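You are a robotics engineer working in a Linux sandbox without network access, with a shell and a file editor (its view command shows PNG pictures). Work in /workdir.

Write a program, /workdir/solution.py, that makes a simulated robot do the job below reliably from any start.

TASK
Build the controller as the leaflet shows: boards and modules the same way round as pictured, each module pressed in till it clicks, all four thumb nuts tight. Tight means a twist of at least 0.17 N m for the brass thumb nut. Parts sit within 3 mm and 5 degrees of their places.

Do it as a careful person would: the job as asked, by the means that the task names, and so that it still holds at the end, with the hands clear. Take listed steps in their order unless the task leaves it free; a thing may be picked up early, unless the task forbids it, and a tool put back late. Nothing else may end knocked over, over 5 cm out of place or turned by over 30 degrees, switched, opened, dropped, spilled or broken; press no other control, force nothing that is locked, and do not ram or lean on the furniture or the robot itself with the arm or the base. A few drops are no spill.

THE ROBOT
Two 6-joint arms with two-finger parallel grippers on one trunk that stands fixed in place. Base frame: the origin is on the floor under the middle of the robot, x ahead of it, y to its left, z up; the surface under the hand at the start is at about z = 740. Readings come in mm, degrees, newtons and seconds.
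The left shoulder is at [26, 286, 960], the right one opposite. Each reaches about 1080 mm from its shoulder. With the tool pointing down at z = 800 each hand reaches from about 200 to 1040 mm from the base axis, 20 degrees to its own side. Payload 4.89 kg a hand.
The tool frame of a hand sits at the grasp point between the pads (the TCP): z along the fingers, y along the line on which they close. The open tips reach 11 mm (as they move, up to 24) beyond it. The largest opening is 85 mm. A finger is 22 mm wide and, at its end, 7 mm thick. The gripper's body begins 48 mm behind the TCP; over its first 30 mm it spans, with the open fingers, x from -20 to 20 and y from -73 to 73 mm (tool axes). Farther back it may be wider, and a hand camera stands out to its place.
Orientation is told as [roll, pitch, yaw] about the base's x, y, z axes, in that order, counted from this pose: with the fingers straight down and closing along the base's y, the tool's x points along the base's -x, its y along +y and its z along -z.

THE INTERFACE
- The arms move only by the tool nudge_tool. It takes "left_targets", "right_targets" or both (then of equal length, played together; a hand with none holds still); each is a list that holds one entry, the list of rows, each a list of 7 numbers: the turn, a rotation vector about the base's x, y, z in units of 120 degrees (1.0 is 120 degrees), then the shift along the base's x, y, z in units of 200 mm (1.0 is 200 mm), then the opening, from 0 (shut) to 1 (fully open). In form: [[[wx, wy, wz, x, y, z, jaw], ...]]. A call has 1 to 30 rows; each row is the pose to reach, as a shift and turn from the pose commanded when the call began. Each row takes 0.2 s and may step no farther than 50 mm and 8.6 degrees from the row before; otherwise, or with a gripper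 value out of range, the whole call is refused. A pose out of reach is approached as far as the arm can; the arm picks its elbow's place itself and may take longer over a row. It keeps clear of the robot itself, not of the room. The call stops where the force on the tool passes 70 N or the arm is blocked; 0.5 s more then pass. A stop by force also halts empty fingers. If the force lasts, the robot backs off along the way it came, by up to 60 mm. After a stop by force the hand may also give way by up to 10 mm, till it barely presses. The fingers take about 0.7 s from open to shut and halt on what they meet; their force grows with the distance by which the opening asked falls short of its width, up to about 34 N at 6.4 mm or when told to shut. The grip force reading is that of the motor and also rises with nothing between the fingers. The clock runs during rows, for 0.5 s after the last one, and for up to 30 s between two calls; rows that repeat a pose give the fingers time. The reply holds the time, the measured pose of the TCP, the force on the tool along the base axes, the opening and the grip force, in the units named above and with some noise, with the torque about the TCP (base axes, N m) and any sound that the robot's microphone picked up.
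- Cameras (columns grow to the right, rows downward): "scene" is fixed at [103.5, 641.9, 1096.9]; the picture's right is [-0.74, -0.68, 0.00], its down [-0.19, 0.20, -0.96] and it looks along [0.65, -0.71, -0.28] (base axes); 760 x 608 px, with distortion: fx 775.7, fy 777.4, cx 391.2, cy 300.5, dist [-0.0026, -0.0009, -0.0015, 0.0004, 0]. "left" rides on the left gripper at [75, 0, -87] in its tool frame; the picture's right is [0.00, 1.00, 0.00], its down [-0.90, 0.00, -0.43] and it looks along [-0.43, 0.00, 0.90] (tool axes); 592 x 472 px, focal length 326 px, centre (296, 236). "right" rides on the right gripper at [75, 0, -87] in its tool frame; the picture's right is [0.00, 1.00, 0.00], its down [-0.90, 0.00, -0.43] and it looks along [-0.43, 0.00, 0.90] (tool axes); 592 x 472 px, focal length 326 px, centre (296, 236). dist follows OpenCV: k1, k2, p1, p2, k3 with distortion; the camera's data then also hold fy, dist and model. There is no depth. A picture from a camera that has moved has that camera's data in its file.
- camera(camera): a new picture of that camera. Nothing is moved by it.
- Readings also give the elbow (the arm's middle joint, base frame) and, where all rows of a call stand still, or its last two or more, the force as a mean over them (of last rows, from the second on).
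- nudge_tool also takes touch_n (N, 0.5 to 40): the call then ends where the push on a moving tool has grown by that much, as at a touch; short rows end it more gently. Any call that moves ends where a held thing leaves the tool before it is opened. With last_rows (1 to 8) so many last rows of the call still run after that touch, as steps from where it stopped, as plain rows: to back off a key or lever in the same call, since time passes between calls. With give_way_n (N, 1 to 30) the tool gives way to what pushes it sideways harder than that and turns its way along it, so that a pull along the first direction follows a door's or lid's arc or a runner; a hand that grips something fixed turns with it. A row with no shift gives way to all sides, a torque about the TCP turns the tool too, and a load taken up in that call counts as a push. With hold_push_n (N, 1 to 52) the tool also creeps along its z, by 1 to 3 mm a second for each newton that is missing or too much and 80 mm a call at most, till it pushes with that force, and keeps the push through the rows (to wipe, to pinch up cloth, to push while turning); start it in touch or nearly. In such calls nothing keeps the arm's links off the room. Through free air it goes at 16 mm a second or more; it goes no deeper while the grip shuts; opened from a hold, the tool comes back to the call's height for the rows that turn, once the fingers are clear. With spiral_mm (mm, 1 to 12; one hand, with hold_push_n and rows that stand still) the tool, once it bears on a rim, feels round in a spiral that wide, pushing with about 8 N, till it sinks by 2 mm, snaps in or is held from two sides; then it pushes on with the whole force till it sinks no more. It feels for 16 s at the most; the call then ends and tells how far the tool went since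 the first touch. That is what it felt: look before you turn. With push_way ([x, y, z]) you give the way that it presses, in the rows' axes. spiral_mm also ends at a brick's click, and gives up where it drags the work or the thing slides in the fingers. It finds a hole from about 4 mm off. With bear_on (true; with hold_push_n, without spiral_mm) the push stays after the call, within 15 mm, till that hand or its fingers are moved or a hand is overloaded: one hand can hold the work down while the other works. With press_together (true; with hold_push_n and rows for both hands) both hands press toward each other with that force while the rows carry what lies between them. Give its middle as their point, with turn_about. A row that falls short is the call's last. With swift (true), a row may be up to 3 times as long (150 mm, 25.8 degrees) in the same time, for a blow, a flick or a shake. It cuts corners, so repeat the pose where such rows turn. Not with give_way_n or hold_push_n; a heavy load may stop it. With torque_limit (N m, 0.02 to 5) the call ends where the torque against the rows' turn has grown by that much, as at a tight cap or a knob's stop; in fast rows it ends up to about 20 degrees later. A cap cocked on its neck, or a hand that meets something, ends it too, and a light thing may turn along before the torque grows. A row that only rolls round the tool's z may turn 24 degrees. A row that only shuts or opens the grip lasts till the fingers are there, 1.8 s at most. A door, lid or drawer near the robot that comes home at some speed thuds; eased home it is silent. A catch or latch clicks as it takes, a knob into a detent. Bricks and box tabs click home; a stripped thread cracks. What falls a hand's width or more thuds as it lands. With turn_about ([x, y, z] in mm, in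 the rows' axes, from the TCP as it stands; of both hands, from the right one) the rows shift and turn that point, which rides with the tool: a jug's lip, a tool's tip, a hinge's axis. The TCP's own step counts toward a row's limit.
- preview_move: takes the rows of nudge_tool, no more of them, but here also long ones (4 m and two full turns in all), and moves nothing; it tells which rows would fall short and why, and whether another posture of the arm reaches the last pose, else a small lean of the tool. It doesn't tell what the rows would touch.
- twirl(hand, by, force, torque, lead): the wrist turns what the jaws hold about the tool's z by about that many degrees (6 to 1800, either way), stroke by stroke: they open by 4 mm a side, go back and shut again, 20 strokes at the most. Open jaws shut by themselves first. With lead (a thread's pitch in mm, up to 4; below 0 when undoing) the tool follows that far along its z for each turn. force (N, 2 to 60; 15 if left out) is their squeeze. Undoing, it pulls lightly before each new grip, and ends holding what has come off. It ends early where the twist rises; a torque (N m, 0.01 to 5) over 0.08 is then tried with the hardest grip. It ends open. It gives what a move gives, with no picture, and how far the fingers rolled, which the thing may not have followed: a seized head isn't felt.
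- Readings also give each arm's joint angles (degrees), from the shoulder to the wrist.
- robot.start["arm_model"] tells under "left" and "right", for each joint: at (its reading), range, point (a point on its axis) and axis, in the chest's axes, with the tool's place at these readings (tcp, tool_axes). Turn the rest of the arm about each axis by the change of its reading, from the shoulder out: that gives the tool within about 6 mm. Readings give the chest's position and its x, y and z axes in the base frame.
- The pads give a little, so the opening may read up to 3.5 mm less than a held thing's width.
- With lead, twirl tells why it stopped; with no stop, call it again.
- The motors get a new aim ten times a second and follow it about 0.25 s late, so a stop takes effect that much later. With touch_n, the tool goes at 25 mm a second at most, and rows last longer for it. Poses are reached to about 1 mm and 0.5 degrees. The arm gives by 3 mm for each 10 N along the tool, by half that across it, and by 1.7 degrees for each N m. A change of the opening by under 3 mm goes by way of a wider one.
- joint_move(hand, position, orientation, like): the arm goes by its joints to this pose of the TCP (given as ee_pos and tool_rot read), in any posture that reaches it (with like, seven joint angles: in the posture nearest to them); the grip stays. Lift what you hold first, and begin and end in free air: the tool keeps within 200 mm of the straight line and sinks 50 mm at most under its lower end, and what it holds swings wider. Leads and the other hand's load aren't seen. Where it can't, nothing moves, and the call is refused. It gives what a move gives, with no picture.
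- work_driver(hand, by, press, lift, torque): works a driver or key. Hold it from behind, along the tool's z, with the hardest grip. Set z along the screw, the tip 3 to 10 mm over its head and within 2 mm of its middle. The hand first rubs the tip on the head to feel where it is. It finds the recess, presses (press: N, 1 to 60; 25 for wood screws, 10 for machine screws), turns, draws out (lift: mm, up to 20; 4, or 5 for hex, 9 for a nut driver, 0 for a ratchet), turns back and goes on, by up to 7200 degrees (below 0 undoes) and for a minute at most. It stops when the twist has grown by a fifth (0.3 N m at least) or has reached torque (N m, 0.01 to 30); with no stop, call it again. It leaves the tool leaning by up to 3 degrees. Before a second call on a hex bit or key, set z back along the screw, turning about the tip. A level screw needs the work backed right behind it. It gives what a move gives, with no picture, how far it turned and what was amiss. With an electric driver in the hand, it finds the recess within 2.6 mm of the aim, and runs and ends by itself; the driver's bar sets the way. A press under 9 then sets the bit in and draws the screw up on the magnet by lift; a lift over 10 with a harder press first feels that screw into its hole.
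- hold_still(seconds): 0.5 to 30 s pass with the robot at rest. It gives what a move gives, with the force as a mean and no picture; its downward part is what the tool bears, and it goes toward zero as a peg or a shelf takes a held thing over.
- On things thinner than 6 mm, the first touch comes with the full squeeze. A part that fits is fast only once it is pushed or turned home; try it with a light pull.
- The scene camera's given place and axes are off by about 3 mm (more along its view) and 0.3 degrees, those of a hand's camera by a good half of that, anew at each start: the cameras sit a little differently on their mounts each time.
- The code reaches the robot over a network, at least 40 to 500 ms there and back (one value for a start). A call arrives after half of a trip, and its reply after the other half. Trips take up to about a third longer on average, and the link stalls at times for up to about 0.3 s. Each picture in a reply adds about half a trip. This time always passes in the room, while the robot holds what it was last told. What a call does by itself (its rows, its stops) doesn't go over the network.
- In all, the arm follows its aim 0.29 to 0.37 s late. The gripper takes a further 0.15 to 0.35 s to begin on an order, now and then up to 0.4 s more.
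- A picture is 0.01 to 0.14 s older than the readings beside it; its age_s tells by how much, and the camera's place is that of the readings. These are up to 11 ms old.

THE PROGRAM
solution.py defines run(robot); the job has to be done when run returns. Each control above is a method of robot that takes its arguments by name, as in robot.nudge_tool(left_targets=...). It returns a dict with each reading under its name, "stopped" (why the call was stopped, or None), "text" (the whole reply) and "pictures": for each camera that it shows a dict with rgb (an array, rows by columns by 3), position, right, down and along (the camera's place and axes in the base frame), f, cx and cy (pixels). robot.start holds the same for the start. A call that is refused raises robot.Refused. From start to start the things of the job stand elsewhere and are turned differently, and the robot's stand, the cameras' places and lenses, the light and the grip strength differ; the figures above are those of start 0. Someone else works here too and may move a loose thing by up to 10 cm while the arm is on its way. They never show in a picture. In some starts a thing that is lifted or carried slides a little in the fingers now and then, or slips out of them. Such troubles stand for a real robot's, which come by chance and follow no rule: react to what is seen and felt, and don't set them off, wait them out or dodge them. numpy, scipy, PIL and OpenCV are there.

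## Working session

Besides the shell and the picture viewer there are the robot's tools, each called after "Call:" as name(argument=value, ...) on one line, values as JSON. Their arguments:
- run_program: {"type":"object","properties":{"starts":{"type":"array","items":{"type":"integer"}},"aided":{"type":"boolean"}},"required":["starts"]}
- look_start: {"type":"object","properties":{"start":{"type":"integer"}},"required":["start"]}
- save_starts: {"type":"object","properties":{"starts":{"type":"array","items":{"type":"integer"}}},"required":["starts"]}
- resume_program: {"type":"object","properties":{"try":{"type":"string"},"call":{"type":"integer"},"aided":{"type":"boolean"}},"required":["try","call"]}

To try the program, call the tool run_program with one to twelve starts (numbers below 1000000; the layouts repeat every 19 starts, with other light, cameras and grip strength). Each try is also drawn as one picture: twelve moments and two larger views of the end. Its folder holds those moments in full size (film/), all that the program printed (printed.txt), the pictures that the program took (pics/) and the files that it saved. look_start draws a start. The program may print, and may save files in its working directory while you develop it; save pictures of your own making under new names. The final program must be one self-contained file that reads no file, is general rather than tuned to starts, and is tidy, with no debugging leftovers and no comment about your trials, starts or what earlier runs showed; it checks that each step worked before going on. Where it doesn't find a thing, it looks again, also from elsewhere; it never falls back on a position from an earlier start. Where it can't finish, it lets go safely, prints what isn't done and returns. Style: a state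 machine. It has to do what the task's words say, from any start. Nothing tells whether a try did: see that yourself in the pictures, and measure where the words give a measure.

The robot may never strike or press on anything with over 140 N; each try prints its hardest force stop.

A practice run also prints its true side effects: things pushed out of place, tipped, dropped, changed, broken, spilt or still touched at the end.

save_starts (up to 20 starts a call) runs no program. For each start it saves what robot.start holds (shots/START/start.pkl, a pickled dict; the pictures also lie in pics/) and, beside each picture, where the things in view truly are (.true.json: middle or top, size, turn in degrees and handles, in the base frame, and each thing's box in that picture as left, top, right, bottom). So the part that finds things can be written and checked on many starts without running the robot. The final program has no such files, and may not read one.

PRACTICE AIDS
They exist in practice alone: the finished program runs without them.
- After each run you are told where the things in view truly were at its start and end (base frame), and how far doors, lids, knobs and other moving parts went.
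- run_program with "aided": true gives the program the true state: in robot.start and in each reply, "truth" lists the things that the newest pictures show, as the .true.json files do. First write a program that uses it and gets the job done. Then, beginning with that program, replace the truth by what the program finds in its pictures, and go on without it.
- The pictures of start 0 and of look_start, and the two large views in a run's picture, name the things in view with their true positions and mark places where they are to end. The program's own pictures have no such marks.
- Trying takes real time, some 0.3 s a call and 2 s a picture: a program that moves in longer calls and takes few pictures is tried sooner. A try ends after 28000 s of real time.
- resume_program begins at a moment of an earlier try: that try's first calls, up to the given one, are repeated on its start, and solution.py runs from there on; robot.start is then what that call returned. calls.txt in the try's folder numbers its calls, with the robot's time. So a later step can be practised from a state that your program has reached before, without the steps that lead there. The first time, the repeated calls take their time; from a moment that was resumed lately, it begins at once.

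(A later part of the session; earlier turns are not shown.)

```bash
cd /workdir && cat src/10_geometry.py src/20_kit.py src/30_vision.py
```

```text
"""Builds the arm controller as its leaflet shows.

The hand cameras find the parts by their paints and measure them by their edges. A state machine
(Builder, at the end of the file) works through the leaflet's steps:

    survey, calibrate, sweep          find the base, the walls and the parts
    approach, grasp, carry            fetch the next part and hold it over its seat
    press_in | slide_on | start_nut   fit a module, a board or spacer, or a nut
    set_down                          put the part on the table, to grasp it another way
    release, check                    let go, and see that the part sits at its place
    press_home | tighten, tick_off    get the click or the torque, and go on to the next step
    recover, look_nearby              after a setback, free the hand and find the part again
    finish                            let go of what is held and take the hands away
"""

import contextlib
import functools
import itertools

import cv2
import numpy as np
from scipy.spatial import ConvexHull
from scipy.spatial.transform import Rotation

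# ---------------------------------------------------------------------------
# Geometry. Lengths are in mm, angles in degrees, poses are 4 x 4 matrices.
# ---------------------------------------------------------------------------

X, Y, Z = np.eye(3)


def unit(v):
    return v / np.maximum(np.linalg.norm(v, axis=-1, keepdims=True), 1e-9)


def wrap(angle, period=360.0):
    return (angle + period / 2) % period - period / 2


def turn(axis, degrees):
    return Rotation.from_rotvec(np.radians(degrees) * np.asarray(axis, float)).as_matrix()


def turn_vector(matrix):
    return np.degrees(Rotation.from_matrix(matrix).as_rotvec())


def turn_onto(a, b):
    """The shortest turn that takes direction a to direction b."""
    axis = np.cross(a, b)
    angle = np.degrees(np.arctan2(np.linalg.norm(axis), a @ b))
    return turn(unit(axis) if np.linalg.norm(axis) > 1e-9 else X, angle)


def pose(position=(0, 0, 0), axes=np.eye(3)):
    result = np.eye(4)
    result[:3, :3], result[:3, 3] = axes, position
    return result


def inverse(frame):
    return np.linalg.inv(frame)


def apply(frame, points):
    return np.asarray(points, float) @ frame[:3, :3].T + frame[:3, 3]


def shifted(frame, shift):
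    return pose(frame[:3, 3] + shift, frame[:3, :3])


def at_height(frame, z):
    return shifted(frame, Z * (z - frame[2, 3]))


def turned_about(frame, point, rotation):
    return pose(point + rotation @ (frame[:3, 3] - point), rotation @ frame[:3, :3])


def heading(frame):
    return np.degrees(np.arctan2(frame[1, 0], frame[0, 0]))


def tilt(frame):
    return np.degrees(np.arccos(np.clip(frame[2, 2], -1, 1)))


def gap(a, b):
    """The distance and the angle between two poses."""
    return (np.linalg.norm(a[:3, 3] - b[:3, 3]),
            np.linalg.norm(turn_vector(a[:3, :3] @ b[:3, :3].T)))


class Prism:
    """A convex outline drawn up along z, of one paint."""

    def __init__(self, paint, outline, low, high):
        self.paint, self.outline, self.low, self.high = paint, np.array(outline, float), low, high
        self.corners = np.array([[*xy, z] for z in (low, high) for xy in self.outline])

    def top_points(self, spacing):
        """Points spread over the top of a box."""
        if len(self.outline) != 4:
            return np.zeros((0, 3))
        lines = [np.arange(low, high, spacing) for low, high in zip(self.outline.min(0), self.outline.max(0))]
        return np.stack(np.meshgrid(*lines, self.high), -1).reshape(-1, 3)


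def box(paint, width, depth, low, high, x=0.0, y=0.0):
    corners = np.array([[-1, -1], [1, -1], [1, 1], [-1, 1]]) * [width / 2, depth / 2]
    return Prism(paint, corners + [x, y], low, high)


def rod(paint, diameter, low, high, x=0.0, y=0.0, sides=16):
    angles = (np.arange(sides) + 0.5) * 2 * np.pi / sides
    return Prism(paint, np.c_[np.cos(angles), np.sin(angles)] * diameter / 2 + [x, y], low, high)


class Shape:
    """A rigid body made of prisms. It can be hit by rays and tells which edges an eye sees."""

    def __init__(self, *prisms, spacing=1.5, margin=0.0):
        self.prisms = prisms
        self.corners = np.vstack([prism.corners for prism in prisms])
        self.middle = (self.corners.min(0) + self.corners.max(0)) / 2
        self.size = np.ptp(self.corners, axis=0)
        self.radius = np.linalg.norm(self.size) / 2
        self.large = self.radius > 50
        normals, offsets, paints, samples, self.faces_of_prisms = [], [], [], [], []
        for prism in prisms:
            sides, face = len(prism.outline), len(normals)
            foot, top = prism.corners[:sides], prism.corners[sides:]
            walls = unit(np.cross(np.roll(foot, -1, 0) - foot, Z))
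            self.faces_of_prisms.append(face + np.arange(sides + 2))
            normals += [*walls, -Z, Z]
            offsets += [*(walls * foot).sum(1), -prism.low, prism.high]
            paints += [PAINTS.index(prism.paint)] * (sides + 2)
            for i in range(sides):
                j = (i + 1) % sides
                edges = [(top[i], top[j], sides + 1, False)]
                if prism.high - prism.low > 0.5:
                    edges += [(foot[i], foot[j], sides, False), (foot[j], top[j], j, sides > 6)]
                for a, b, other, smooth in edges:
                    count = max(1, int(np.linalg.norm(b - a) / spacing))
                    samples += [(a + (b - a) * (k + 0.5) / count, unit(b - a),
                                 (face + i, face + other), smooth) for k in range(count)]
        self.normals, self.offsets = np.array(normals), np.array(offsets)
        self.paints = np.array(paints + [-1])
        self.points, self.ways, self.faces, self.smooth = map(np.array, zip(*samples))
        cloud = np.vstack([self.points, *[prism.top_points(2 * spacing) for prism in prisms]])
        cloud += margin * np.sign(cloud - self.middle)
        self.cloud = cloud[np.unique(cloud // 2.5, axis=0, return_index=True)[1]]

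    def rests(self):
        """The directions that point up when the body rests on a floor, the steadiest first."""
        planes = ConvexHull(self.corners).equations
        centre = np.average([prism.corners.mean(0) for prism in self.prisms], 0,
                            [np.ptp(prism.corners, axis=0).prod() for prism in self.prisms])
        heights, ups = -planes @ np.r_[centre, 1], []
        for index in np.argsort(heights):
            up = -planes[index, :3]
            stands = (planes @ np.r_[centre - heights[index] * up, 1]).max() < 0.05
            if stands and all(up @ other < np.cos(np.radians(8)) for other in ups):
                ups.append(up)
        return np.array(ups)

    def cast(self, eye, rays):
        """For each ray, the multiple of it at which the body is met, and the face (-1: none)."""
        heights = self.offsets - self.normals @ eye + 1e-9
        nearness = (self.normals / heights[:, None]).astype(np.float32) @ rays.T.astype(np.float32)
        nearest, face = np.zeros(len(rays), np.float32), np.full(len(rays), -1)
        for faces in self.faces_of_prisms:
            front, back = faces[heights[faces] < 0], faces[heights[faces] > 0]
            entry = nearness[front].min(0, initial=1e6)
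            met = np.flatnonzero(entry > np.maximum(nearness[back].max(0), nearest))
            if len(met) and len(front):
                nearest[met], face[met] = entry[met], front[nearness[front[None], met[:, None]].argmin(1)]
        return 1 / nearest.clip(1e-9).astype(float), face

    def edges(self, eye):
        """Indices of the edge points seen from the eye, and the paints on their two sides."""
        facing = (self.normals @ eye > self.offsets)[self.faces]
        index = np.flatnonzero(np.where(self.smooth, facing[:, 0] != facing[:, 1], facing.any(1)))
        rays = self.points[index] - eye
        length = np.linalg.norm(rays, axis=1, keepdims=True)
        aside = unit(np.cross(rays, self.ways[index])) * length * 0.004
        depth, face = (v.reshape(3, -1) for v in self.cast(eye, np.vstack([rays, rays - aside, rays + aside])))
        paints = self.paints[face[1:]].T
        flat = (self.normals[face[1]] * self.normals[face[2]]).sum(1) > 0.9
        seen = ((1 - depth[0]) * length[:, 0] < 0.3) & ~(flat & (paints[:, 0] == paints[:, 1]))
        return index[seen], paints[seen]


# ---------------------------------------------------------------------------
# The kit. Every part is drawn as it sits in the finished controller: x to the
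# right, y away from the FRONT label, z up, the origin under its foot.
# ---------------------------------------------------------------------------

PAINTS = ('red', 'blue', 'green', 'purple', 'yellow', 'orange', 'black', 'metal', 'grey', 'gold', 'silver', 'wood',
          'solder')

STUDS = ((-72, 42), (72, 42), (72, -42), (-72, -42))
LEAFLET_SLOPE = 60.0
STUD_TIP = 71.0
POWER_DECK = 15.0
LOGIC_DECK = 63.0
BOARD = 2.0
SOCKET_FLOOR = 3.8
SOCKET_RIM = 10.5


def circuit_board(paint, *fittings):
    rings = [rod('gold', 13.3, BOARD, BOARD + 0.1, x, y) for x, y in STUDS]
    return Shape(box(paint, 160, 100, 0, BOARD), *rings, *fittings, spacing=3)


def socket(paint, width, depth, x, y):
    return box(paint, width, depth, BOARD, SOCKET_RIM, x, y)


def tray_frame(width, depth, x, y):
    return box('black', width, depth, 4, 9.5, x, y), box('grey', width - 9, depth - 9, 9.5, 9.6, x, y)


SHAPES = {
    'leaflet': Shape(
        box('metal', 422, 305, -0.4, 0, y=152.5), box('blue', 88, 56, 0, 0.1, 126, 45),
        rod('blue', 50, 0, 0.1, -26, 55, sides=8), spacing=6, margin=4),
    'tray': Shape(
        box('grey', 222, 250, 3.6, 4),
        *[box('grey', 4, 250, 4, 8.5, x=x) for x in (-109, 109)],
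        *[box('grey', 222, 4, 4, 8.5, y=y) for y in (-123, 123)],
        *[rod('grey', 4, 4, 19, x, 90, sides=4) for x in (-78, -26, 26, 78)],
        *tray_frame(26, 18, -78, 30), *tray_frame(24, 32, -26, 30), *tray_frame(32, 24, 26, 30),
        *tray_frame(28, 24, 78, 30), *tray_frame(32, 14, -78, -30), *tray_frame(26, 18, -26, -30),
        *tray_frame(22, 44, 26, -30), *tray_frame(32, 24, 78, -30), spacing=5),
    'base': Shape(
        box('grey', 183, 127, 6.6, 7), box('yellow', 100, 8, 7, 7.1, y=-59.4),
        *[rod('yellow', 9.8, 7, POWER_DECK, x, y, sides=10) for x, y in STUDS],
        *[rod('metal', 4.9, POWER_DECK, STUD_TIP, x, y, sides=8) for x, y in STUDS], spacing=3),
    'power board': circuit_board(
        'green', box('black', 21.6, 33.8, BOARD, 31.5), box('blue', 29.5, 9.6, BOARD, 14.4, y=-44),
        socket('black', 25.8, 17.8, -42, 21), socket('black', 25.8, 17.8, -42, -21),
        socket('metal', 21.9, 17.9, 43, 19), socket('black', 25.7, 7.8, 43, -23),
        *[rod(paint, 8.6, low, high, x, 40, sides=10) for x in (-8, 6)
          for paint, low, high in (('black', BOARD, 15.6), ('metal', 15.6, 15.7))]),
    'logic board': circuit_board(
        'blue', box('metal', 23.3, 21.1, BOARD, 23), box('black', 30.2, 9, BOARD, 14.5, y=-44.7),
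        socket('metal', 15.9, 37.8, -39, 0), socket('black', 17.7, 25.9, 39, 0),
        socket('green', 19.7, 11.9, -19, 38), socket('green', 19.7, 11.9, 19, 38),
        box('metal', 29, 6.5, 5, 12, y=-52.5)),
    'driver': Shape(
        box('black', 21.5, 13.5, 0, 7), box('black', 26, 18, 7, 9), box('red', 32.2, 24.1, 9, 10.6),
        box('metal', 18, 18, 10.6, 25.1, x=3.3), box('blue', 6.4, 6.5, 10.6, 16, x=-11)),
    'fuse': Shape(
        box('metal', 21.5, 3.2, 0, 7.2), box('yellow', 27.6, 8.2, 7.2, 24), box('yellow', 28.9, 8.9, 24, 27.7)),
    'relay': Shape(
        box('black', 17.5, 13.5, 0, 7), box('black', 27.8, 20.9, 7, 9.8), box('blue', 27.7, 20.7, 9.8, 33.6),
        box('orange', 5.3, 8.9, 33.6, 35.6, x=9.8)),
    'spacer': Shape(
        rod('red', 12.7, 0, 46, sides=6), rod('black', 5.9, 46, 46.1, sides=10),
        rod('black', 5.9, -0.1, 0, sides=10)),
    'nut': Shape(
        rod('yellow', 12, 0, 3, sides=8), rod('yellow', 23.5, 3, 12.7, sides=28),
        rod('black', 6.1, 12.7, 12.8, sides=10)),
    'radio': Shape(
        box('black', 13.6, 21.5, 0, 7), box('purple', 17.6, 26, 7, 15), box('purple', 22, 34, 15, 16.6, y=2),
        box('metal', 13.9, 13.9, 16.6, 19.6, y=-6)),
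    'processor': Shape(
        box('black', 11.5, 33.6, 0, 7), box('black', 17.8, 42, 7, 15.2), box('black', 19, 46.1, 15.2, 16.8),
        box('silver', 8.3, 8, 16.8, 20.6, y=-20.4), box('silver', 4.1, 4.1, 16.8, 18.8, y=13),
        *[box('solder', 1.6, 37, 16.8, 16.9, x=x) for x in (-7.8, 7.8)]),
    'plug': Shape(
        box('green', 15.5, 7.6, 0, 7), box('green', 20.9, 12.8, 7, 22.5),
        *[box('orange', 3, 3.8, 22.5, 24.6, x, -3.3) for x in (-7.5, -2.5, 2.5, 7.5)],
        *[rod('black', 3.5, 22.5, 22.6, x, 2.7, sides=8) for x in (-7.5, -2.5, 2.5, 7.5)]),
}
FIXTURES = ('leaflet', 'base', 'tray')
KEY_PAINTS = {'leaflet': 'blue', 'base': 'yellow', 'tray': 'grey', 'power board': 'green', 'logic board': 'blue',
              'radio': 'purple', 'plug': 'green', 'driver': 'red', 'spacer': 'red', 'relay': 'blue',
              'fuse': 'yellow', 'nut': 'yellow', 'processor': 'black'}
# Where the fuse's print has ink, but would have none if it were turned end for end.
FUSE_INK = np.array([[3.6, -0.7], [3.6, 0.7], [1.0, 0.9], [-2.2, -0.55], [-3.5, -2.4], [-1.0, -2.4]])
# The turn about z after which a part is the same again.
REPEATS = {'spacer': 60, 'nut': 15}

# Ways to hold an upright part, the best first: the axis along which the jaws close,
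# the width that they meet, and the point between the fingertips.
GRIPS = {
    'power board': ((X, 22, (0, 0, 14)), (Y, 34, (0, 0, 17))),
    'logic board': ((X, 24, (0, 0, 8)), (Y, 22, (0, 0, 9))),
    'driver': ((Y, 18, (2, 0, 14)), (X, 18, (3.3, 0, 18))),
    'fuse': ((Y, 8.9, (0, 0, 14)), (X, 28.9, (0, 0, 14))),
    'relay': ((Y, 21, (0, 0, 18)), (X, 28, (0, 0, 18))),
    'spacer': ((Y, 12, (0, 0, 28)),),
    'nut': tuple((X, 24, (0, 0, height)) for height in (4, 7, 8.5)),
    'radio': ((X, 22, (0, 0, 9.5)), (Y, 34, (0, 2, 9.5))),
    'processor': ((X, 19, (0, 0, 9.5)),),
    'plug': (*[(Y, 12.8, (x, 0, 12)) for x in (4, -4)], (X, 20.9, (0, 0, 12))),
}

# The leaflet's steps: the part, what it goes on, and where it sits on that.
STEPS = (
    ('power board', 'base', (0, 0, POWER_DECK)),
    *[('driver', 'power board', (-42, y, SOCKET_FLOOR)) for y in (21, -21)],
    ('fuse', 'power board', (43, -23, SOCKET_FLOOR)),
    ('relay', 'power board', (43, 19, SOCKET_FLOOR)),
    *[('spacer', 'base', (*stud, POWER_DECK + BOARD)) for stud in STUDS],
    ('logic board', 'base', (0, 0, LOGIC_DECK)),
    *[('nut', 'base', (*stud, LOGIC_DECK + BOARD)) for stud in STUDS],
    ('radio', 'logic board', (39, 0, SOCKET_FLOOR)),
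    ('processor', 'logic board', (-39, 0, SOCKET_FLOOR)),
    *[('plug', 'logic board', (x, 38, SOCKET_FLOOR)) for x in (-19, 19)],
)

# ---------------------------------------------------------------------------
< truncated lines 319-459 >
...e[:3, :3])
        met = face >= 0
        return pixels[met], thing.shape.paints[face[met]], eye + rays[met] * depth[met, None]

    def scale(self, point):
        """Pixels for each mm at that point."""
        return self.focal / max(apply(inverse(self.camera), point)[2], 60)

    def edges(self, thing, reach, others):
        """The thing's edge points, their normals in the picture, how far off the seen edge is, and how clear."""
        index, paints = thing.shape.edges(apply(inverse(thing.pose), self.camera[:3, 3]))
        points = apply(thing.pose, thing.shape.points[index])
        shown = self.shows(points, others)
        points, paints = points[shown], paints[shown]
        if not len(points):
            return points, np.zeros((0, 2)), np.zeros(0), np.zeros(0)
        pixels = self.project(points)
        ways = unit(self.project(points + 0.1 * thing.shape.ways[index[shown]] @ thing.pose[:3, :3].T) - pixels)
        normals = ways[:, ::-1] * [-1, 1]
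        steps = np.arange(-reach - 2, reach + 2.1, 0.5)
        line = (pixels[:, None] + steps[:, None] * normals[:, None]).clip(0, self.size - 1)
        colours = cv2.remap(self.rgb, line.astype(np.float32), None, cv2.INTER_CUBIC)
        slope = np.linalg.norm(colours[:, 2:] - colours[:, :-2], axis=2)
        before, slope, after, steps = slope[:, 2:-4], slope[:, 3:-3], slope[:, 4:-2], steps[4:-4]
        columns, rows = line.round().astype(int).transpose(2, 0, 1)
        change = np.zeros_like(slope)
        for paint, sign in ((paints[:, :1], 1), (paints[:, 1:], -1)):
            like = self.paints[rows, columns, paint] * (paint >= 0)
            change += sign * (like[:, :-8] - like[:, 8:]) / (paints >= 0).sum(1, keepdims=True).clip(1)
        clear = (slope >= before) * (slope > after) * ramp(slope, 0.02, 0.14) * (0.3 + 0.7 * change).clip(0.02)
        best = np.arange(len(points)), (clear * slope ** 0.3 * np.exp(-(steps / reach) ** 2)).argmax(1)
        bend = (before - 2 * slope + after)[best].clip(None, -1e-6)
        return points, normals, steps[best[1]] + ((before - after)[best] / bend).clip(-1, 1) / 4, clear[best]


def fit(thing, views, slack, others=(), search=NARROW_SEARCH, pivot=None, calibrate=False):
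    """Move the thing till its edges lie on those in the views. To calibrate, move their camera too.

    The slack counts along and about the axes of the pivot, a pose; by default that is the thing's middle.
    """
    pivot = pose(thing.middle) if pivot is None else pivot
    undo, axes = inverse(thing.pose), np.eye(12)
    axes[:6, :6] = np.kron(np.eye(2), pivot[:3, :3])
    stiffness = axes @ np.diag(1 / np.r_[slack, MOUNT_SLACK] ** 2) @ axes.T
    for reach in search:
        moved, matrix, error = thing.pose @ undo, stiffness.copy(), views[0].mount_error
        centre = apply(moved, pivot[:3, 3])
        pull = -stiffness @ np.r_[centre - pivot[:3, 3], turn_vector(moved[:3, :3]),
                                  error[:3, 3] * calibrate, turn_vector(error[:3, :3]) * calibrate]
        for view in views:
            points, normals, offsets, clear = view.edges(thing, reach, others)
            local = apply(inverse(view.camera), points)
            across = view.focal / local[:, 2:] * np.c_[normals, -(normals * local[:, :2]).sum(1) / local[:, 2]]
            outward = across @ view.camera[:3, :3].T
            rates = np.c_[outward, np.radians(np.cross(points - centre, outward)),
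                          np.c_[across, np.radians(np.cross(local, across))] * -float(calibrate)]
            weights = clear / (1 + (offsets / (0.35 * reach)) ** 2)
            matrix += rates.T @ (rates * weights[:, None])
            pull += rates.T @ (weights * offsets)
        step = np.linalg.solve(matrix, pull)
        thing.pose = shifted(turned_about(thing.pose, centre, turn(step[3:6], 1)), step[:3])
        error[:] = error @ pose(step[6:9], turn(step[9:], 1))


class Match:
    """How well views bear out a thing's pose: by its paints and by its edges, each from 0 to 1."""

    def __init__(self, thing, views, others=()):
        areas, agreed = np.zeros((2, len(PAINTS)))
        found, self.looks = [0.0], 0.0
        for view in views:
            scale = view.scale(thing.middle)
            stride = int(scale * thing.shape.size.max() / 70) + 1
            pixels, paints, points = view.render(thing, stride)
            shown = view.shows(points, others)
            if shown.sum() < 20:
                continue
            like = view.paints[pixels[shown, 1], pixels[shown, 0], paints[shown]]
            areas += np.bincount(paints[shown], None, len(PAINTS)) * (stride / scale) ** 2
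            agreed += np.bincount(paints[shown], like, len(PAINTS)) * (stride / scale) ** 2
            _, _, offsets, clear = view.edges(thing, 2, others)
            found += list(ramp(clear, 0.05, 0.25) * ramp(np.abs(offsets), 1.8, 0.6))
            self.looks += shown.mean()
        shares = np.sqrt(areas) * PAINT_WEIGHTS
        self.paints = np.exp(shares @ np.log((agreed / areas.clip(1e-6)).clip(0.15)) / max(shares.sum(), 1e-6))
        self.edges = np.mean(found)
        self.quality = self.paints * self.edges * min(1.0, 0.7 + 0.2 * self.looks)
        if agreed[PAINTS.index('black')] > 0.97 * agreed.sum():
            self.quality *= 0.55
        self.score = self.edges * PAINT_WEIGHTS @ (agreed - 0.4 * areas) / max(self.looks, 0.5)
        key = PAINTS.index(KEY_PAINTS[thing.kind])
        self.good = self.quality > 0.27 and self.looks > 0.3 and agreed[key] >= 0.45 * areas[key]
        self.confirms = self.good or self.edges > 0.65


def patches(view, paint, known, large):
    """The patches of a paint that no known thing accounts for: (cut off, -area, their pixels, view)."""
    mask = ((view.paints[..., PAINTS.index(paint)] > 0.5) & view.free & ~accounted(view, paint, known)).astype(np.uint8)
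    if paint in ('black', 'grey'):
        mask = cv2.morphologyEx(mask, cv2.MORPH_OPEN, np.ones((5, 5)))
    count, labels, stats, _ = cv2.connectedComponentsWithStats(cv2.dilate(mask, np.ones((5, 5))))
    inner = cv2.erode(view.free.astype(np.uint8), np.ones((5, 5)), borderValue=0)
    result = []
    for label in range(1, count):
        left, top, width, height, _ = stats[label]
        window = np.s_[top:top + height, left:left + width]
        pixels = np.argwhere((labels[window] == label) & (mask[window] > 0))[:, ::-1] + [left, top]
        if len(pixels) > (120 if large else 35):
            result.append((not inner[pixels[:, 1], pixels[:, 0]].all(), -len(pixels), pixels, view))
    return result


def accounted(view, paint, known):
    """The pixels where the known things explain that paint. Parts may lie on the large ones."""
    alike = (paint, 'gold') if paint == 'yellow' else (paint,)
    return view.silhouette([(thing, prism) for thing in known for index, prism in enumerate(thing.shape.prisms)
                            if not thing.shape.large or thing.kind == 'leaflet' or prism.paint in alike
                            or index and paint not in VIVID], 4)


def floor_under(point, known, table):
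    """The height of what a part at that point would lie on."""
    floors = [table]
    for thing in known:
        plate = thing.shape.prisms[0]
        place = apply(inverse(thing.pose), point)[:2]
        if thing.shape.large and thing.kind != 'leaflet' and (np.abs(place) < plate.outline.max(0)).all():
            floors.append(apply(thing.pose, [*place, plate.high])[2])
    return max(floors)


def resting_ways(kind, toppled):
    """The orientations in which a kind may lie about."""
    if kind == 'leaflet':
        return [turn(Z, yaw) @ turn(X, LEAFLET_SLOPE) for yaw in range(-150, -29, 5)]
    leans = [np.eye(3)]
    if toppled:
        leans = [turn_onto(up, Z) for up in SHAPES[kind].rests if up[2] < 0.9]
        leans = {'spacer': [turn(X, 90)], 'nut': [turn(X, angle) for angle in (25, 90, 180)]}.get(kind, leans)
    step = 10 if SHAPES[kind].large else 20
    return [turn(Z, yaw) @ lean for lean in leans
            for yaw in range(0, REPEATS.get(kind, 360) if abs(lean[2, 2]) > 0.99 else 360, step)]


def guesses(kind, toppled, view, patch, floor):
    """Placings of a kind on that floor that would show the patch, as (score, thing)."""
    shape, centre, result = SHAPES[kind], patch.mean(0), []
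    anchor = next(prism for prism in shape.prisms if prism.paint == KEY_PAINTS[kind]).corners.mean(0)
    span = view.scale(view.on_level(centre, floor)[0]) * shape.size.max()
    stride = int(span / 50) + 1
    play = int(0.3 * span / stride)
    border = play + 100 // stride + 3
    weights = PAINT_WEIGHTS * np.where((np.array(PAINTS) == KEY_PAINTS[kind]) & (kind in ('base', 'leaflet')), 4, 1)
    evidence = {paint: np.pad((view.paints[::stride, ::stride, paint] - 0.4) * view.free[::stride, ::stride]
                              * weights[paint], border).astype(np.float32) for paint in set(shape.paints[:-1])}
    for axes in resting_ways(kind, toppled):
        level = floor + ((anchor - shape.corners) @ axes[2]).max()
        thing = Thing(kind, pose(view.on_level(centre, level)[0] - axes @ anchor, axes))
        pixels, paints, _ = view.render(thing, stride)
        if len(pixels) < 10:
            continue
        cells = pixels // stride + border
        low, high = cells.min(0), cells.max(0) + 1
        stencil = np.full((high - low)[::-1], -1)
        stencil[cells[:, 1] - low[1], cells[:, 0] - low[0]] = paints
        window = np.s_[low[1] - play:high[1] + play, low[0] - play:high[0] + play]
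        _, score, _, place = cv2.minMaxLoc(sum(
            cv2.matchTemplate(evidence[paint][window], np.float32(stencil == paint), cv2.TM_CCORR)
            for paint in np.unique(paints)))
        thing.pose[:3, 3] = view.on_level(centre + (np.array(place) - play) * stride, level)[0] - axes @ anchor
        if score > (0 if shape.large else 0.1 * weights[paints].sum()):
            result.append((score * stride ** 2, thing))
    return result


def likeliest(scored):
    """For each kind and way of resting, the few best guesses that differ from each other."""
    scored, chosen = sorted(scored, key=lambda entry: -entry[0]), []
    for score, thing in scored:
        rivals = [other for other in chosen
                  if other.kind == thing.kind and np.allclose(other.pose[2, :3], thing.pose[2, :3])]
        if (score > 0.55 * scored[0][0] and len(rivals) < (3 if tilt(thing.pose) < 1 or thing.shape.large else 2)
                and all(gap(thing.pose, other.pose)[1] > 45 for other in rivals)):
            chosen.append(thing)
    return chosen


def identify(kinds, view, patch, views, known, floor):
    """The thing that shows that patch, if it is of one of the kinds."""
    best, large = None, SHAPES[kinds[0]].large
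    for toppled in (False, True):
        for thing in likeliest([guess for kind in kinds for guess in guesses(kind, toppled, view, patch, floor)]):
            slack = LEVEL if thing.kind in FIXTURES else LOOSE
            probes = apply(thing.pose, thing.shape.points[::5])
            near = [other for other in views if other is not view and other.shows(probes).mean() > 0.25]
            near = [view] + sorted(near, key=lambda other: -other.scale(thing.middle))[:2]
            fit(thing, [view], slack, search=(16, 12, 10, 8) if large else ())
            fit(thing, near, slack, search=WIDE_SEARCH if large else NARROW_SEARCH)
            if not large and thing.bottom < floor - 2:
                sight = view.camera[:3, 3] - thing.middle
                thing.pose = shifted(thing.pose, sight * (floor - 2 - thing.bottom) / sight[2])
            thing.match = Match(thing, near, known)
            if thing.match.good and (best is None or thing.match.score > best.match.score * (1 + 0.2 * toppled)):
                best = thing
        if large or best and best.match.quality > SURE:
            break
    return best


def find(wanted, views, known, table, on_table):
    """What the views show besides the known things. Wanted: how many of each kind, all of one key paint."""
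    kinds, found, tried = list(wanted), [], []
    paint, large = KEY_PAINTS[kinds[0]], SHAPES[kinds[0]].large
    seen = [entry for view in views for entry in patches(view, paint, known, large)]
    for _, area, patch, view in sorted(seen, key=lambda entry: entry[:2]):
        sure = [thing for thing in found if thing.match.quality > SURE]
        if all(sum(thing.kind == kind for thing in sure) >= wanted[kind] for kind in kinds):
            break
        patch = patch[~accounted(view, paint, sure)[patch[:, 1], patch[:, 0]]]
        if len(patch) < max(35, -0.25 * area):
            continue
        floor = table + 2
        for height in () if large else (20, LOGIC_DECK + 10):
            under = floor_under(view.on_level(patch.mean(0), table + height)[0], known, table)
            floor = under if under > table + height - 25 else floor
        place = view.on_level(patch.mean(0), floor + 15)[0]
        shadow = paint == 'black' and not 250 < len(patch) / view.scale(place) ** 2 < 5000
        if on_table(place) and not shadow and sum(np.linalg.norm(other - place) < 20 for other in tried) < 2:
            tried.append(place)
            found += filter(None, [identify(kinds, view, patch, views, known + sure, floor)])
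    kept = []
    for thing in sorted(found, key=lambda thing: -thing.match.quality):
        spare = sum(other.kind == thing.kind for other in kept) >= wanted[thing.kind]
        if (all(np.linalg.norm(other.middle - thing.middle) > 14 for other in kept)
                and not (spare and (large or thing.match.quality < SURE))):
            kept.append(thing)
    return kept


def steady(thing, views, others, table):
    """Measure a loose part finely: lay it flat on its floor if it nearly is, and read a fuse's print."""
    slack, large = LOOSE, thing.shape.large
    if thing.kind in REPEATS and 45 < tilt(thing.pose) < 135:
        thing.pose = thing.pose @ pose(axes=turn(Z, np.degrees(np.arctan2(thing.pose[2, 1], thing.pose[2, 0]))))
    up = thing.pose[:3, :3] @ thing.nearest_rest
    if up[2] > np.cos(np.radians(1.5 if large else 6)):
        thing.pose, slack = turned_about(thing.pose, thing.middle, turn_onto(up, Z)), LEVEL
        fit(thing, views, slack, others, FINE_SEARCH)
        afloat = thing.bottom - floor_under(thing.middle, others, table)
        if afloat < (2 if large else 3.5):
            thing.pose, slack = shifted(thing.pose, -afloat * Z), STANDING
    fit(thing, views, slack, others, FINE_SEARCH)
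    if thing.kind == 'fuse':
        spots = apply(thing.pose, np.c_[np.r_[FUSE_INK, -FUSE_INK], np.full(2 * len(FUSE_INK), thing.shape.size[2])])
        inked, blank = sum(cv2.remap(view.rgb, np.float32([view.project(spots)]), None, cv2.INTER_CUBIC)
                           .reshape(2, -1).sum(1) * view.shows(spots, others).all() for view in views)
        if inked > blank:
            thing.pose = thing.pose @ pose(axes=turn(Z, 180))
```

```bash
cd /workdir && cat src/40_arm.py src/50_bench.py
```

```text
# ---------------------------------------------------------------------------
# The arms
# ---------------------------------------------------------------------------

TOOL_DOWN = np.diag([-1.0, 1.0, -1.0])
CAMERA_PLACE = np.array([75.0, 0.0, -87.0])
CAMERA_AXES = np.array([[0.0, 1.0, 0.0], [-0.903, 0.0, -0.43], [-0.43, 0.0, 0.903]]).T
WIDE_OPEN = 85.0
MAX_ROWS = 30
WRIST_LIMIT = 166.0
# How far the arm gives for each newton that it presses down with.
ARM_GIVE = 0.48


class Trouble(Exception):
    """A step did not go as planned."""


class NoWay(Trouble):
    """An arm cannot get to where it is wanted."""


def tool_axes(yaw, pitch=0.0):
    """A pitch above 0 lifts the fingers toward the camera's side, so that the camera looks steeper."""
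    return turn(Z, yaw) @ turn(Y, pitch) @ TOOL_DOWN


def tip_reach(opening):
    """How far the fingertips stand beyond the TCP; the fingers swing on links."""
    return np.sqrt(57.15 ** 2 - (opening / 2 - 5.3) ** 2) - 32.4


def hand_boxes(opening):
    """The hand as boxes (low and high corner) in the tool frame, the fingers first."""
    half, tip = opening / 2, tip_reach(opening)
    boxes = []
    for x, inner, outer, back, front in ((11, half, half + 7, tip - 38, tip),
                                         (9, half, half + 13, tip - 38, tip - 6),
                                         (15, half - 4, half + 32, tip - 52, tip - 37),
                                         (20, min(half, 22) - 4, 74, -80, tip - 52)):
        boxes += [((-x, inner, back), (x, outer, front)), ((-x, -outer, back), (x, -inner, front))]
    boxes += [((-56, -43, -200), (39, 43, -80)), ((35, -16, -120), (99, 16, -81))]
    return np.array(boxes, float)


def hand_in_view(tool, opening):
    """What the camera sees of its own hand."""
    half, tip = opening / 2, tip_reach(opening)
    prisms = [box('black', width, outer - inner, back, front, y=side * (inner + outer) / 2)
              for width, inner, outer, back, front in ((22, half, half + 7, tip - 38, tip),
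                                                       (15, half, half + 13, tip - 38, tip - 8),
                                                       (28, half - 1, half + 26, tip - 52, tip - 38),
                                                       (38, 0.6 * half + 2, 74, -75, tip - 52))
              for side in (-1, 1)]
    return Thing('hand', tool, Shape(*prisms, box('black', 36, 80, -80, -55), spacing=200))


def box_corners(boxes):
    return np.concatenate([boxes[:, ends, [0, 1, 2]] for ends in itertools.product((0, 1), repeat=3)])


def box_distance(boxes, points):
    """The least distance from the boxes to any of the points, up to 30."""
    points = points[((points > boxes[:, 0].min(0) - 30) & (points < boxes[:, 1].max(0) + 30)).all(1)].T
    outside = np.maximum(boxes[:, 0, :, None] - points, points - boxes[:, 1, :, None]).clip(0)
    return np.sqrt((outside ** 2).sum(1).min(initial=900))


def backed_off(tool, distance):
    return shifted(tool, -distance * tool[:3, 2])


class Arm:
    """One arm: its reach, its moves, its readings and its camera."""

    def __init__(self, robot, side):
        self.robot, self.side = robot, side
        self.reply = robot.start
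        self.aim = self.tool
        self.jaw = min(self.opening, WIDE_OPEN)
        self.mount_error = np.eye(4)
        self.clicked = False
        self.load, self.hold = None, None
        model = robot.start['arm_model'][side]
        point, axis = np.array(model['point']), np.array(model['axis'])
        self.shoulder = point[0] + robot.start['chest position']
        self.upper_arm = np.linalg.norm(np.cross(point[3] - point[1], axis[1]))
        self.forearm = np.linalg.norm(point[4] - point[3])
        self.wrist_aside = (point[5] - point[0]) @ axis[1]
        self.wrist_ahead = abs((point[6] - point[5]) @ axis[5])
        self.hand_length = abs((model['tcp'] - point[5]) @ axis[6])

    def reading(self, name):
        return np.array(self.reply[f'{self.side}_{name}'], float)

    @property
    def tool(self):
        turned = Rotation.from_euler('xyz', self.reading('tool_rot'), degrees=True).as_matrix()
        return pose(self.reading('ee_pos'), turned @ TOOL_DOWN)

    @property
    def opening(self):
        return float(self.reading('gripper_width'))

    @property
    def force(self):
        return self.reading('mean force' if f'{self.side}_mean force' in self.reply else 'ft_force')

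    def posture(self, tool):
        """The elbow and wrist joints and the last joint's angle for a pose; None if out of reach."""
        along = tool[:3, 2]
        wrist = tool[:3, 3] - self.hand_length * along - self.shoulder
        radius = np.hypot(*wrist[:2])
        if radius < 270:
            return None
        bearing = np.arctan2(wrist[1], wrist[0]) - np.arcsin(self.wrist_aside / radius)
        lateral = np.array([-np.sin(bearing), np.cos(bearing), 0])
        outward = unit(np.cross(along, lateral))
        middle = wrist - self.wrist_ahead * outward
        inner = middle - self.wrist_aside * lateral
        span = np.linalg.norm(inner)
        if not 170 < span < self.upper_arm + self.forearm - 9 or abs(along @ lateral) > 0.9:
            return None
        forward = (span ** 2 + self.upper_arm ** 2 - self.forearm ** 2) / (2 * span)
        elbow = unit(inner) * forward + unit(np.cross(inner, lateral)) * np.sqrt(self.upper_arm ** 2 - forward ** 2)
        roll = np.degrees(np.arctan2(tool[:3, 1] @ outward, -tool[:3, 0] @ outward))
        return np.array([elbow, inner, middle, wrist]) + self.shoulder, roll

    def line(self, start, end, step=48.0):
        """Poses from one to the other, rolling the way round that the wrist allows."""
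        swing = turn_onto(start[:3, 2], end[:3, 2])
        roll = turn_vector((swing @ start[:3, :3]).T @ end[:3, :3])[2]
        postures = self.posture(start), self.posture(end)
        if None not in postures:
            roll += 360 * round((postures[1][1] - postures[0][1] - roll) / 360)
        swing, shift = turn_vector(swing), end[:3, 3] - start[:3, 3]
        count = int(max(np.linalg.norm(shift) / step, np.hypot(np.linalg.norm(swing), roll) / 8.3)) + 1
        return [pose(start[:3, 3] + shift * k, turn(swing, k) @ start[:3, :3] @ turn(Z, roll * k))
                for k in np.arange(1, count + 1) / count]

    def path(self, frames):
        return [frame for leg in zip(frames, frames[1:]) if max(gap(*leg)) > 0.1 for frame in self.line(*leg)]

    def play(self, steps, **options):
        """Run (pose, opening) steps. Tells whether they were ended early by one of the options."""
        for first in range(0, len(steps), MAX_ROWS):
            batch = steps[first:first + MAX_ROWS]
            rows = [np.r_[turn_vector(frame[:3, :3] @ self.aim[:3, :3].T) / 120,
                          (frame[:3, 3] - self.aim[:3, 3]) / 200,
                          np.clip(opening / WIDE_OPEN, 0, 1)].tolist() for frame, opening in batch]
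            self.reply = self.robot.nudge_tool(**{f'{self.side}_targets': [rows]}, **options)
            self.aim, self.jaw = batch[-1]
            heard = str(self.reply.get('heard'))
            if 'snap' in heard or 'pop' in heard:
                self.clicked = heard.rfind('snap') > heard.rfind('pop')
            reason = self.reply['stopped'] or ('out of reach' if 'out of reach' in self.reply['text'] else '')
            if reason or 'hold_push_n' in options:
                self.aim = shifted(self.tool, -Z * ARM_GIVE * self.reading('ft_force')[2])
            if reason and (not options or 'left the tool' in reason):
                raise Trouble(reason)
            if reason:
                return True
        return False

    def move(self, target, opening=None, step=48.0, dwell=0, **options):
        """Go to the pose in a straight line."""
        frames = self.line(self.aim, target, step) + [target] * dwell
        return self.play([(frame, self.jaw if opening is None else opening) for frame in frames], **options)

    def push(self, force):
        """Aim lower, by no more than the arm gives, till it presses down with that force."""
        for _ in range(6):
            missing = force - self.force[2]
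            if missing < 2.5:
                break
            self.move(shifted(self.aim, -Z * ARM_GIVE * missing), step=2, dwell=2)

    def is_held_back(self):
        """Whether what the hand holds resists a light pull."""
        level = self.tool[2, 3]
        for rise in (2, 4, 6, 8):
            self.move(at_height(self.aim, level + rise), step=1.5, dwell=4)
            resists = self.force[2] < -1.5
            if resists or self.tool[2, 3] > level + 3:
                break
        self.move(at_height(self.aim, level), step=1.5, dwell=1)
        return resists

    def ease_off(self, dwell=0):
        """Stop pressing or pulling."""
        self.move(at_height(self.aim, self.tool[2, 3]), dwell=dwell)

    def feel_for_hole(self, force):
        self.ease_off()
        self.play([(self.aim, self.jaw)] * 2, hold_push_n=force, spiral_mm=3)
        self.ease_off(dwell=2)

    def set_jaws(self, opening):
        self.play([(self.aim, opening)])

    def holds(self, width):
        return self.opening > width - 5

    def twirl(self, **options):
        self.reply = self.robot.twirl(hand=self.side, **options)
        self.aim, self.jaw = self.tool, self.opening
        return self.reply

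    def settle(self, target):
        """Go to the pose and make up for what the arm misses it by."""
        self.move(target, dwell=1)
        for _ in range(4):
            distance, angle = gap(self.tool, target)
            if distance < 0.4 and angle < 0.2:
                break
            self.move(pose(self.aim[:3, 3] + 0.8 * (target - self.tool)[:3, 3],
                           turn(turn_vector(target[:3, :3] @ self.tool[:3, :3].T), 0.8) @ self.aim[:3, :3]), dwell=1)
        self.aim = self.tool

    def look(self):
        if self.load:
            self.load.pose = self.tool @ self.hold
        picture = self.robot.camera(camera=self.side)['pictures'][self.side]
        return View(picture, hand_in_view(self.tool, self.opening), self.mount_error)


# ---------------------------------------------------------------------------
# The bench: what lies where, and where an arm can go without touching it
# ---------------------------------------------------------------------------

TABLE_HEIGHT = 740.0
TRUNK_FRONT = 220.0
# Kinds that share a key paint are told apart in one search. The large things go first.
SEARCH_GROUPS = (('leaflet',), ('base',), ('tray',), ('power board',), ('logic board',), ('radio',), ('plug',),
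                 ('driver', 'spacer'), ('relay',), ('fuse', 'nut'), ('processor',))
MAP_CELL = 3
# The room left to the walls ahead, on the left and on the right. The side wall has a sill.
TOWARD_WALLS = np.array([X, Y, -Y]).T
HAND_TO_WALL = np.array([12, 12, 72])
JOINT_TO_WALL = 58


class Bench:

    def __init__(self, arms):
        self.arms, self.things, self.fitted = arms, [], []
        self.table = TABLE_HEIGHT
        self.walls = np.array([np.inf, np.inf, np.inf])
        self.bare = np.zeros((0, 3))
        self.failed_picks = []

    def all(self, kind):
        return [thing for thing in self.things if thing.kind == kind]

    def loose(self, kind):
        return [thing for thing in self.all(kind) if thing not in self.fitted]

    def besides(self, *left_out):
        return [thing for thing in self.things if thing not in left_out]

    def forget(self, thing):
        self.things = self.besides(thing)

    def lacking(self, kind):
        return max(1, sum(step[0] == kind for step in STEPS)) - len(self.all(kind))

    def search(self, views, kinds=tuple(SHAPES)):
        """Look in the views for those of the kinds that are not all known."""
        for group in SEARCH_GROUPS:
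            if any(self.lacking(kind) > 0 for kind in group if kind in kinds):
                wanted = {kind: self.lacking(kind) for kind in group}
                self.things += find(wanted, views, self.things, self.table, self.on_table)

    def on_table(self, point):
        return point[0] > TRUNK_FRONT and (point @ TOWARD_WALLS < self.walls).all()

    def update(self, views, kinds=()):
        """Forget the loose parts that are no longer where they were, and look for them and for these kinds."""
        kinds = list(kinds)
        for thing in self.besides(*self.fitted, *[arm.load for arm in self.arms]):
            if thing.kind not in FIXTURES:
                match = Match(thing, views[-2:], self.besides(thing))
                if match.looks > 0.6 and match.paints < 0.3 and match.edges < 0.55:
                    self.forget(thing)
                    kinds.append(thing.kind)
        self.search(views, kinds)

    def measure(self, part, views):
        """Tell anew what lies at a part's place, and how. Gives that part, or None if it is gone."""
        self.forget(part)
        self.update(views, [part.kind])
        anew = [thing for thing in self.loose(part.kind) if np.linalg.norm(thing.middle - part.middle) < 15]
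        if anew:
            part = anew[0]
        else:
            fit(part, views, LOOSE, self.things)
            self.things.append(part)
        steady(part, views, self.besides(part), self.table)
        if Match(part, views[-1:], self.besides(part)).confirms:
            return part
        self.forget(part)
        self.search(views[-1:], [part.kind])
        return None

    def locate(self, support, views, arm):
        """Follow the controller by its top board, then measure the support itself. Gives the support's move."""
        before, top = support.pose, [thing for thing in self.fitted if thing.shape.large][-1]
        seen, match = self.refitted(top, views)
        if match.looks > 0.05 and match.edges < 0.5:
            views = [self.look_at(arm, top.middle + 60 * way, 330) for way in (X, -X)]
            found = find({top.kind: 1}, views, self.besides(*self.fitted), top.pose[2, 3], self.on_table)
            if not found:
                raise Trouble('the controller is not to be seen')
            seen.pose = at_height(pose(found[0].pose[:3, 3], turn(Z, heading(found[0].pose))), top.pose[2, 3])
            fit(seen, views, STANDING, self.besides(*self.fitted), WIDE_SEARCH)
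        if match.looks > 0.05:
            self.shift_controller(seen.pose @ inverse(top.pose))
        if support is not top:
            seen, match = self.refitted(support, views)
            if match.looks > 0.05 and match.edges > 0.65 and gap(seen.pose, support.pose)[0] < 2.5:
                support.pose = seen.pose
        return support.pose @ inverse(before)

    def shift_controller(self, move):
        for thing in self.fitted:
            thing.pose = move @ thing.pose

    def refitted(self, thing, views, slack=STANDING, search=NARROW_SEARCH):
        """A copy of the thing fitted to the views, and how well the last of them bears it out."""
        seen, others = Thing(thing.kind, thing.pose), self.besides(thing)
        fit(seen, views, slack, others, search)
        return seen, Match(seen, views[-1:], others)

    def map_table(self, views):
        """Find where the wood grain shows: it ends at the walls, and parts can be set down on it."""
        cells = np.mgrid[200:1400:MAP_CELL, -900:900:MAP_CELL, 0:1][..., 0].transpose(1, 2, 0) + Z * self.table
        seen, grained = np.zeros((2, *cells.shape[:2]))
        for view in views:
            pixels = view.project(cells).astype(np.float32)
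            open_view = view.free & ~view.silhouette([(thing, thing.shape.prisms[0]) for thing in self.things], 4)
            shown, wood, light = (cv2.remap(np.float32(image), pixels, None, cv2.INTER_LINEAR) for image in (
                open_view, view.paints[..., PAINTS.index('wood')], np.log(view.rgb.mean(2).clip(0.05))))
            grain = np.abs(cv2.GaussianBlur(light, (0, 0), 1) - cv2.GaussianBlur(light, (0, 0), 2)) > 0.004
            seen += shown
            grained += shown * wood * (cv2.blur(np.float32(grain), (11, 11)) > 0.5)
        share = grained / seen.clip(1)
        evidence = share - 0.5 * seen.clip(0, 1)
        ahead, across = evidence.sum(1), evidence.sum(0)
        self.walls = np.array([cells[ahead.cumsum().argmax(), 0, 0], cells[0, across.cumsum().argmax(), 1],
                               -cells[0, ::-1][across[::-1].cumsum().argmax(), 1]])
        if across.cumsum().max() - across.sum() < 500:
            self.walls[1] = np.inf
        bare = cv2.erode(np.uint8(cv2.blur(share, (5, 5)) > 0.4), np.ones((27, 27)), borderValue=0) > 0
        self.bare = cells[::10, ::10][bare[::10, ::10]]

    def cloud(self, *left_out):
        clouds = [apply(thing.pose, thing.shape.cloud) for thing in self.besides(*left_out)]
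        return np.vstack([np.zeros((0, 3)), *clouds])

    def clearance(self, arm, tool, boxes, cloud):
        """How far the hand stays from the cloud; below 0 if the arm cannot or must not be there."""
        posture = arm.posture(tool)
        if posture is None or abs(posture[1]) > WRIST_LIMIT:
            return -1.0
        joints, corners = posture[0][1:], apply(tool, box_corners(boxes))
        low = joints[:, 2:] < self.table + 255
        if ((corners @ TOWARD_WALLS + HAND_TO_WALL > self.walls).any()
                or (joints @ TOWARD_WALLS + JOINT_TO_WALL + low * HAND_TO_WALL > self.walls).any()
                or joints[:, 2].min() < self.table + 90 or corners[:, 2].min() < self.table + 0.7
                or corners[:, 0].min() < TRUNK_FRONT - 50 or self.elbow_room(arm, tool, joints) < 0):
            return -1.0
        tall = cloud[cloud[:, 2] > joints[:, 2].min() - 70]
        if np.linalg.norm(tall[:, None] - joints, axis=2).min(initial=np.inf) < 70:
            return -1.0
        return box_distance(boxes, apply(inverse(tool), cloud))

    def elbow_room(self, arm, tool, joints):
        """How much farther than it must the arm stays from where the other hand waits."""
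        other = next(other for other in self.arms if other is not arm)
        return np.linalg.norm((np.r_[joints, [tool[:3, 3]]] - self.parking(other)[:3, 3])[:, :2], axis=1).min() - 180

    def bulk(self, arm, opening):
        """The hand and its load as boxes in the tool frame."""
        if not arm.load:
            return hand_boxes(opening)
        corners = apply(arm.hold, arm.load.shape.corners)
        return np.r_[hand_boxes(arm.opening), [[corners.min(0), corners.max(0)]]]

    def route(self, arm, goal, opening):
        """The way up from the arm's pose and the way down to the goal, with a low, free crossing between."""
        boxes, cloud = self.bulk(arm, max(opening, arm.opening)), self.cloud(arm.load)
        hanging = -min((box_corners(boxes) @ frame[2, :3]).min() for frame in (arm.aim, goal))

        def is_free(frames, least, bulk):
            return all(self.clearance(arm, frame, bulk, cloud) >= least
                       for leg in zip(frames, frames[1:]) for frame in arm.line(*leg, step=15)[::-1])

        def ways_up(end, level, least, bulk):
            least = np.clip(0.7 * self.clearance(arm, end, bulk, cloud), -1, least)
            inward = -unit(end[:3, 3] * [1, 1, 0]) * ramp(end[0, 3], 400, 700)
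            for pull, veer in ((0, 0), (50, 0), (120, 0), (60, 90), (60, -90), (220, 0)):
                shift = pull * turn(Z, veer) @ inward
                top = at_height(shifted(end, shift), max(end[2, 3], level))
                ways = [end, top], [end, backed_off(end, 30), top], [end, shifted(end, 0.6 * shift), top]
                if self.clearance(arm, top, boxes, cloud) >= 5:
                    yield from [way for way in ways if is_free(way, least, bulk)][:1]

        for least, height in itertools.product((12, 5), (70, 90, 112, 160)):
            level = self.table + height + hanging
            for out, back in itertools.product(ways_up(arm.aim, level, least, self.bulk(arm, arm.opening)),
                                               ways_up(goal, level, least, self.bulk(arm, opening))):
                if is_free([out[-1], back[-1]], least, boxes):
                    return out, back[::-1]
        return None

    def viewpoints(self, arm, point, distance, like=None, unlike=None):
        """Poses from which the camera sees the point, those turned like one pose first.

        With unlike, a camera's place, they see it from another side than that camera.
        """
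        like = arm.aim if like is None else like
        boxes, cloud, ranked = self.bulk(arm, WIDE_OPEN), self.cloud(arm.load), []
        spots = ((0, -0.2), (0, -0.45), (-0.4, -0.25), (0.4, -0.25), (-0.65, -0.2), (0.65, -0.2), (0, 0.05))
        if arm.load:
            load, around = Thing(arm.load.kind, arm.hold), 0.12 * np.array([X, Y, -X, -Y])
            spots = [spot for spot in spots if not load.hides(
                CAMERA_PLACE, CAMERA_PLACE + 300 * (np.r_[spot, 1] + around) @ CAMERA_AXES.T).any()]
        for yaw, pitch, spot, stretch in itertools.product(range(-180, 180, 30), (0, 15, -20), spots, (1, 1.3)):
            axes = tool_axes(heading(like @ pose(axes=TOOL_DOWN)) + yaw, pitch)
            sight = axes @ CAMERA_AXES @ unit(np.r_[spot, 1])
            tool = pose(point - sight * distance * stretch - axes @ CAMERA_PLACE, axes)
            cost = gap(tool, like)[1] + 50 * np.hypot(spot[0], spot[1] + 0.2) + 200 * stretch + 80 * sight[2]
            if unlike is not None:
                cost += 4 * max(0, 35 - np.degrees(np.arccos(np.clip(sight @ unit(point - unlike), -1, 1))))
            ranked.append((cost, tool))
        for _, tool in sorted(ranked, key=lambda entry: entry[0]):
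            hidden = any(leaflet.hides(apply(tool, CAMERA_PLACE), point[None]) for leaflet in self.all('leaflet'))
            if not hidden and self.clearance(arm, tool, boxes, cloud) > 18:
                yield tool

    def go(self, arm, goal, opening=WIDE_OPEN):
        """Move to the goal. Empty jaws take their new opening on the way across."""
        opening = arm.jaw if arm.load else opening
        route = self.route(arm, goal, opening)
        if route is None:
            raise NoWay(f'there is no free way for the {arm.side} arm')
        up, down = route
        arm.play([(frame, arm.jaw) for frame in arm.path(up)]
                 + [(frame, opening) for frame in arm.path(up[-1:] + down) + [goal]])

    def look_at(self, arm, point, distance, opening=WIDE_OPEN, **wishes):
        for tool in itertools.islice(self.viewpoints(arm, point, distance, **wishes), 0, 12, 3):
            with contextlib.suppress(NoWay):
                self.go(arm, tool, opening)
                return arm.look()
        raise NoWay(f'the {arm.side} arm has no place to look from')

    def nearest_arm(self, point):
        return min(self.arms, key=lambda arm: np.linalg.norm(arm.shoulder + 70 * Y - point))

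    def parking(self, arm):
        return pose(arm.shoulder * [1, 0.8, 1] + [320, 0, 90], TOOL_DOWN)

    def make_way_for(self, arm):
        for other in self.arms:
            if other is not arm and gap(other.aim, self.parking(other))[0] > 10:
                self.go(other, self.parking(other), 30)
```

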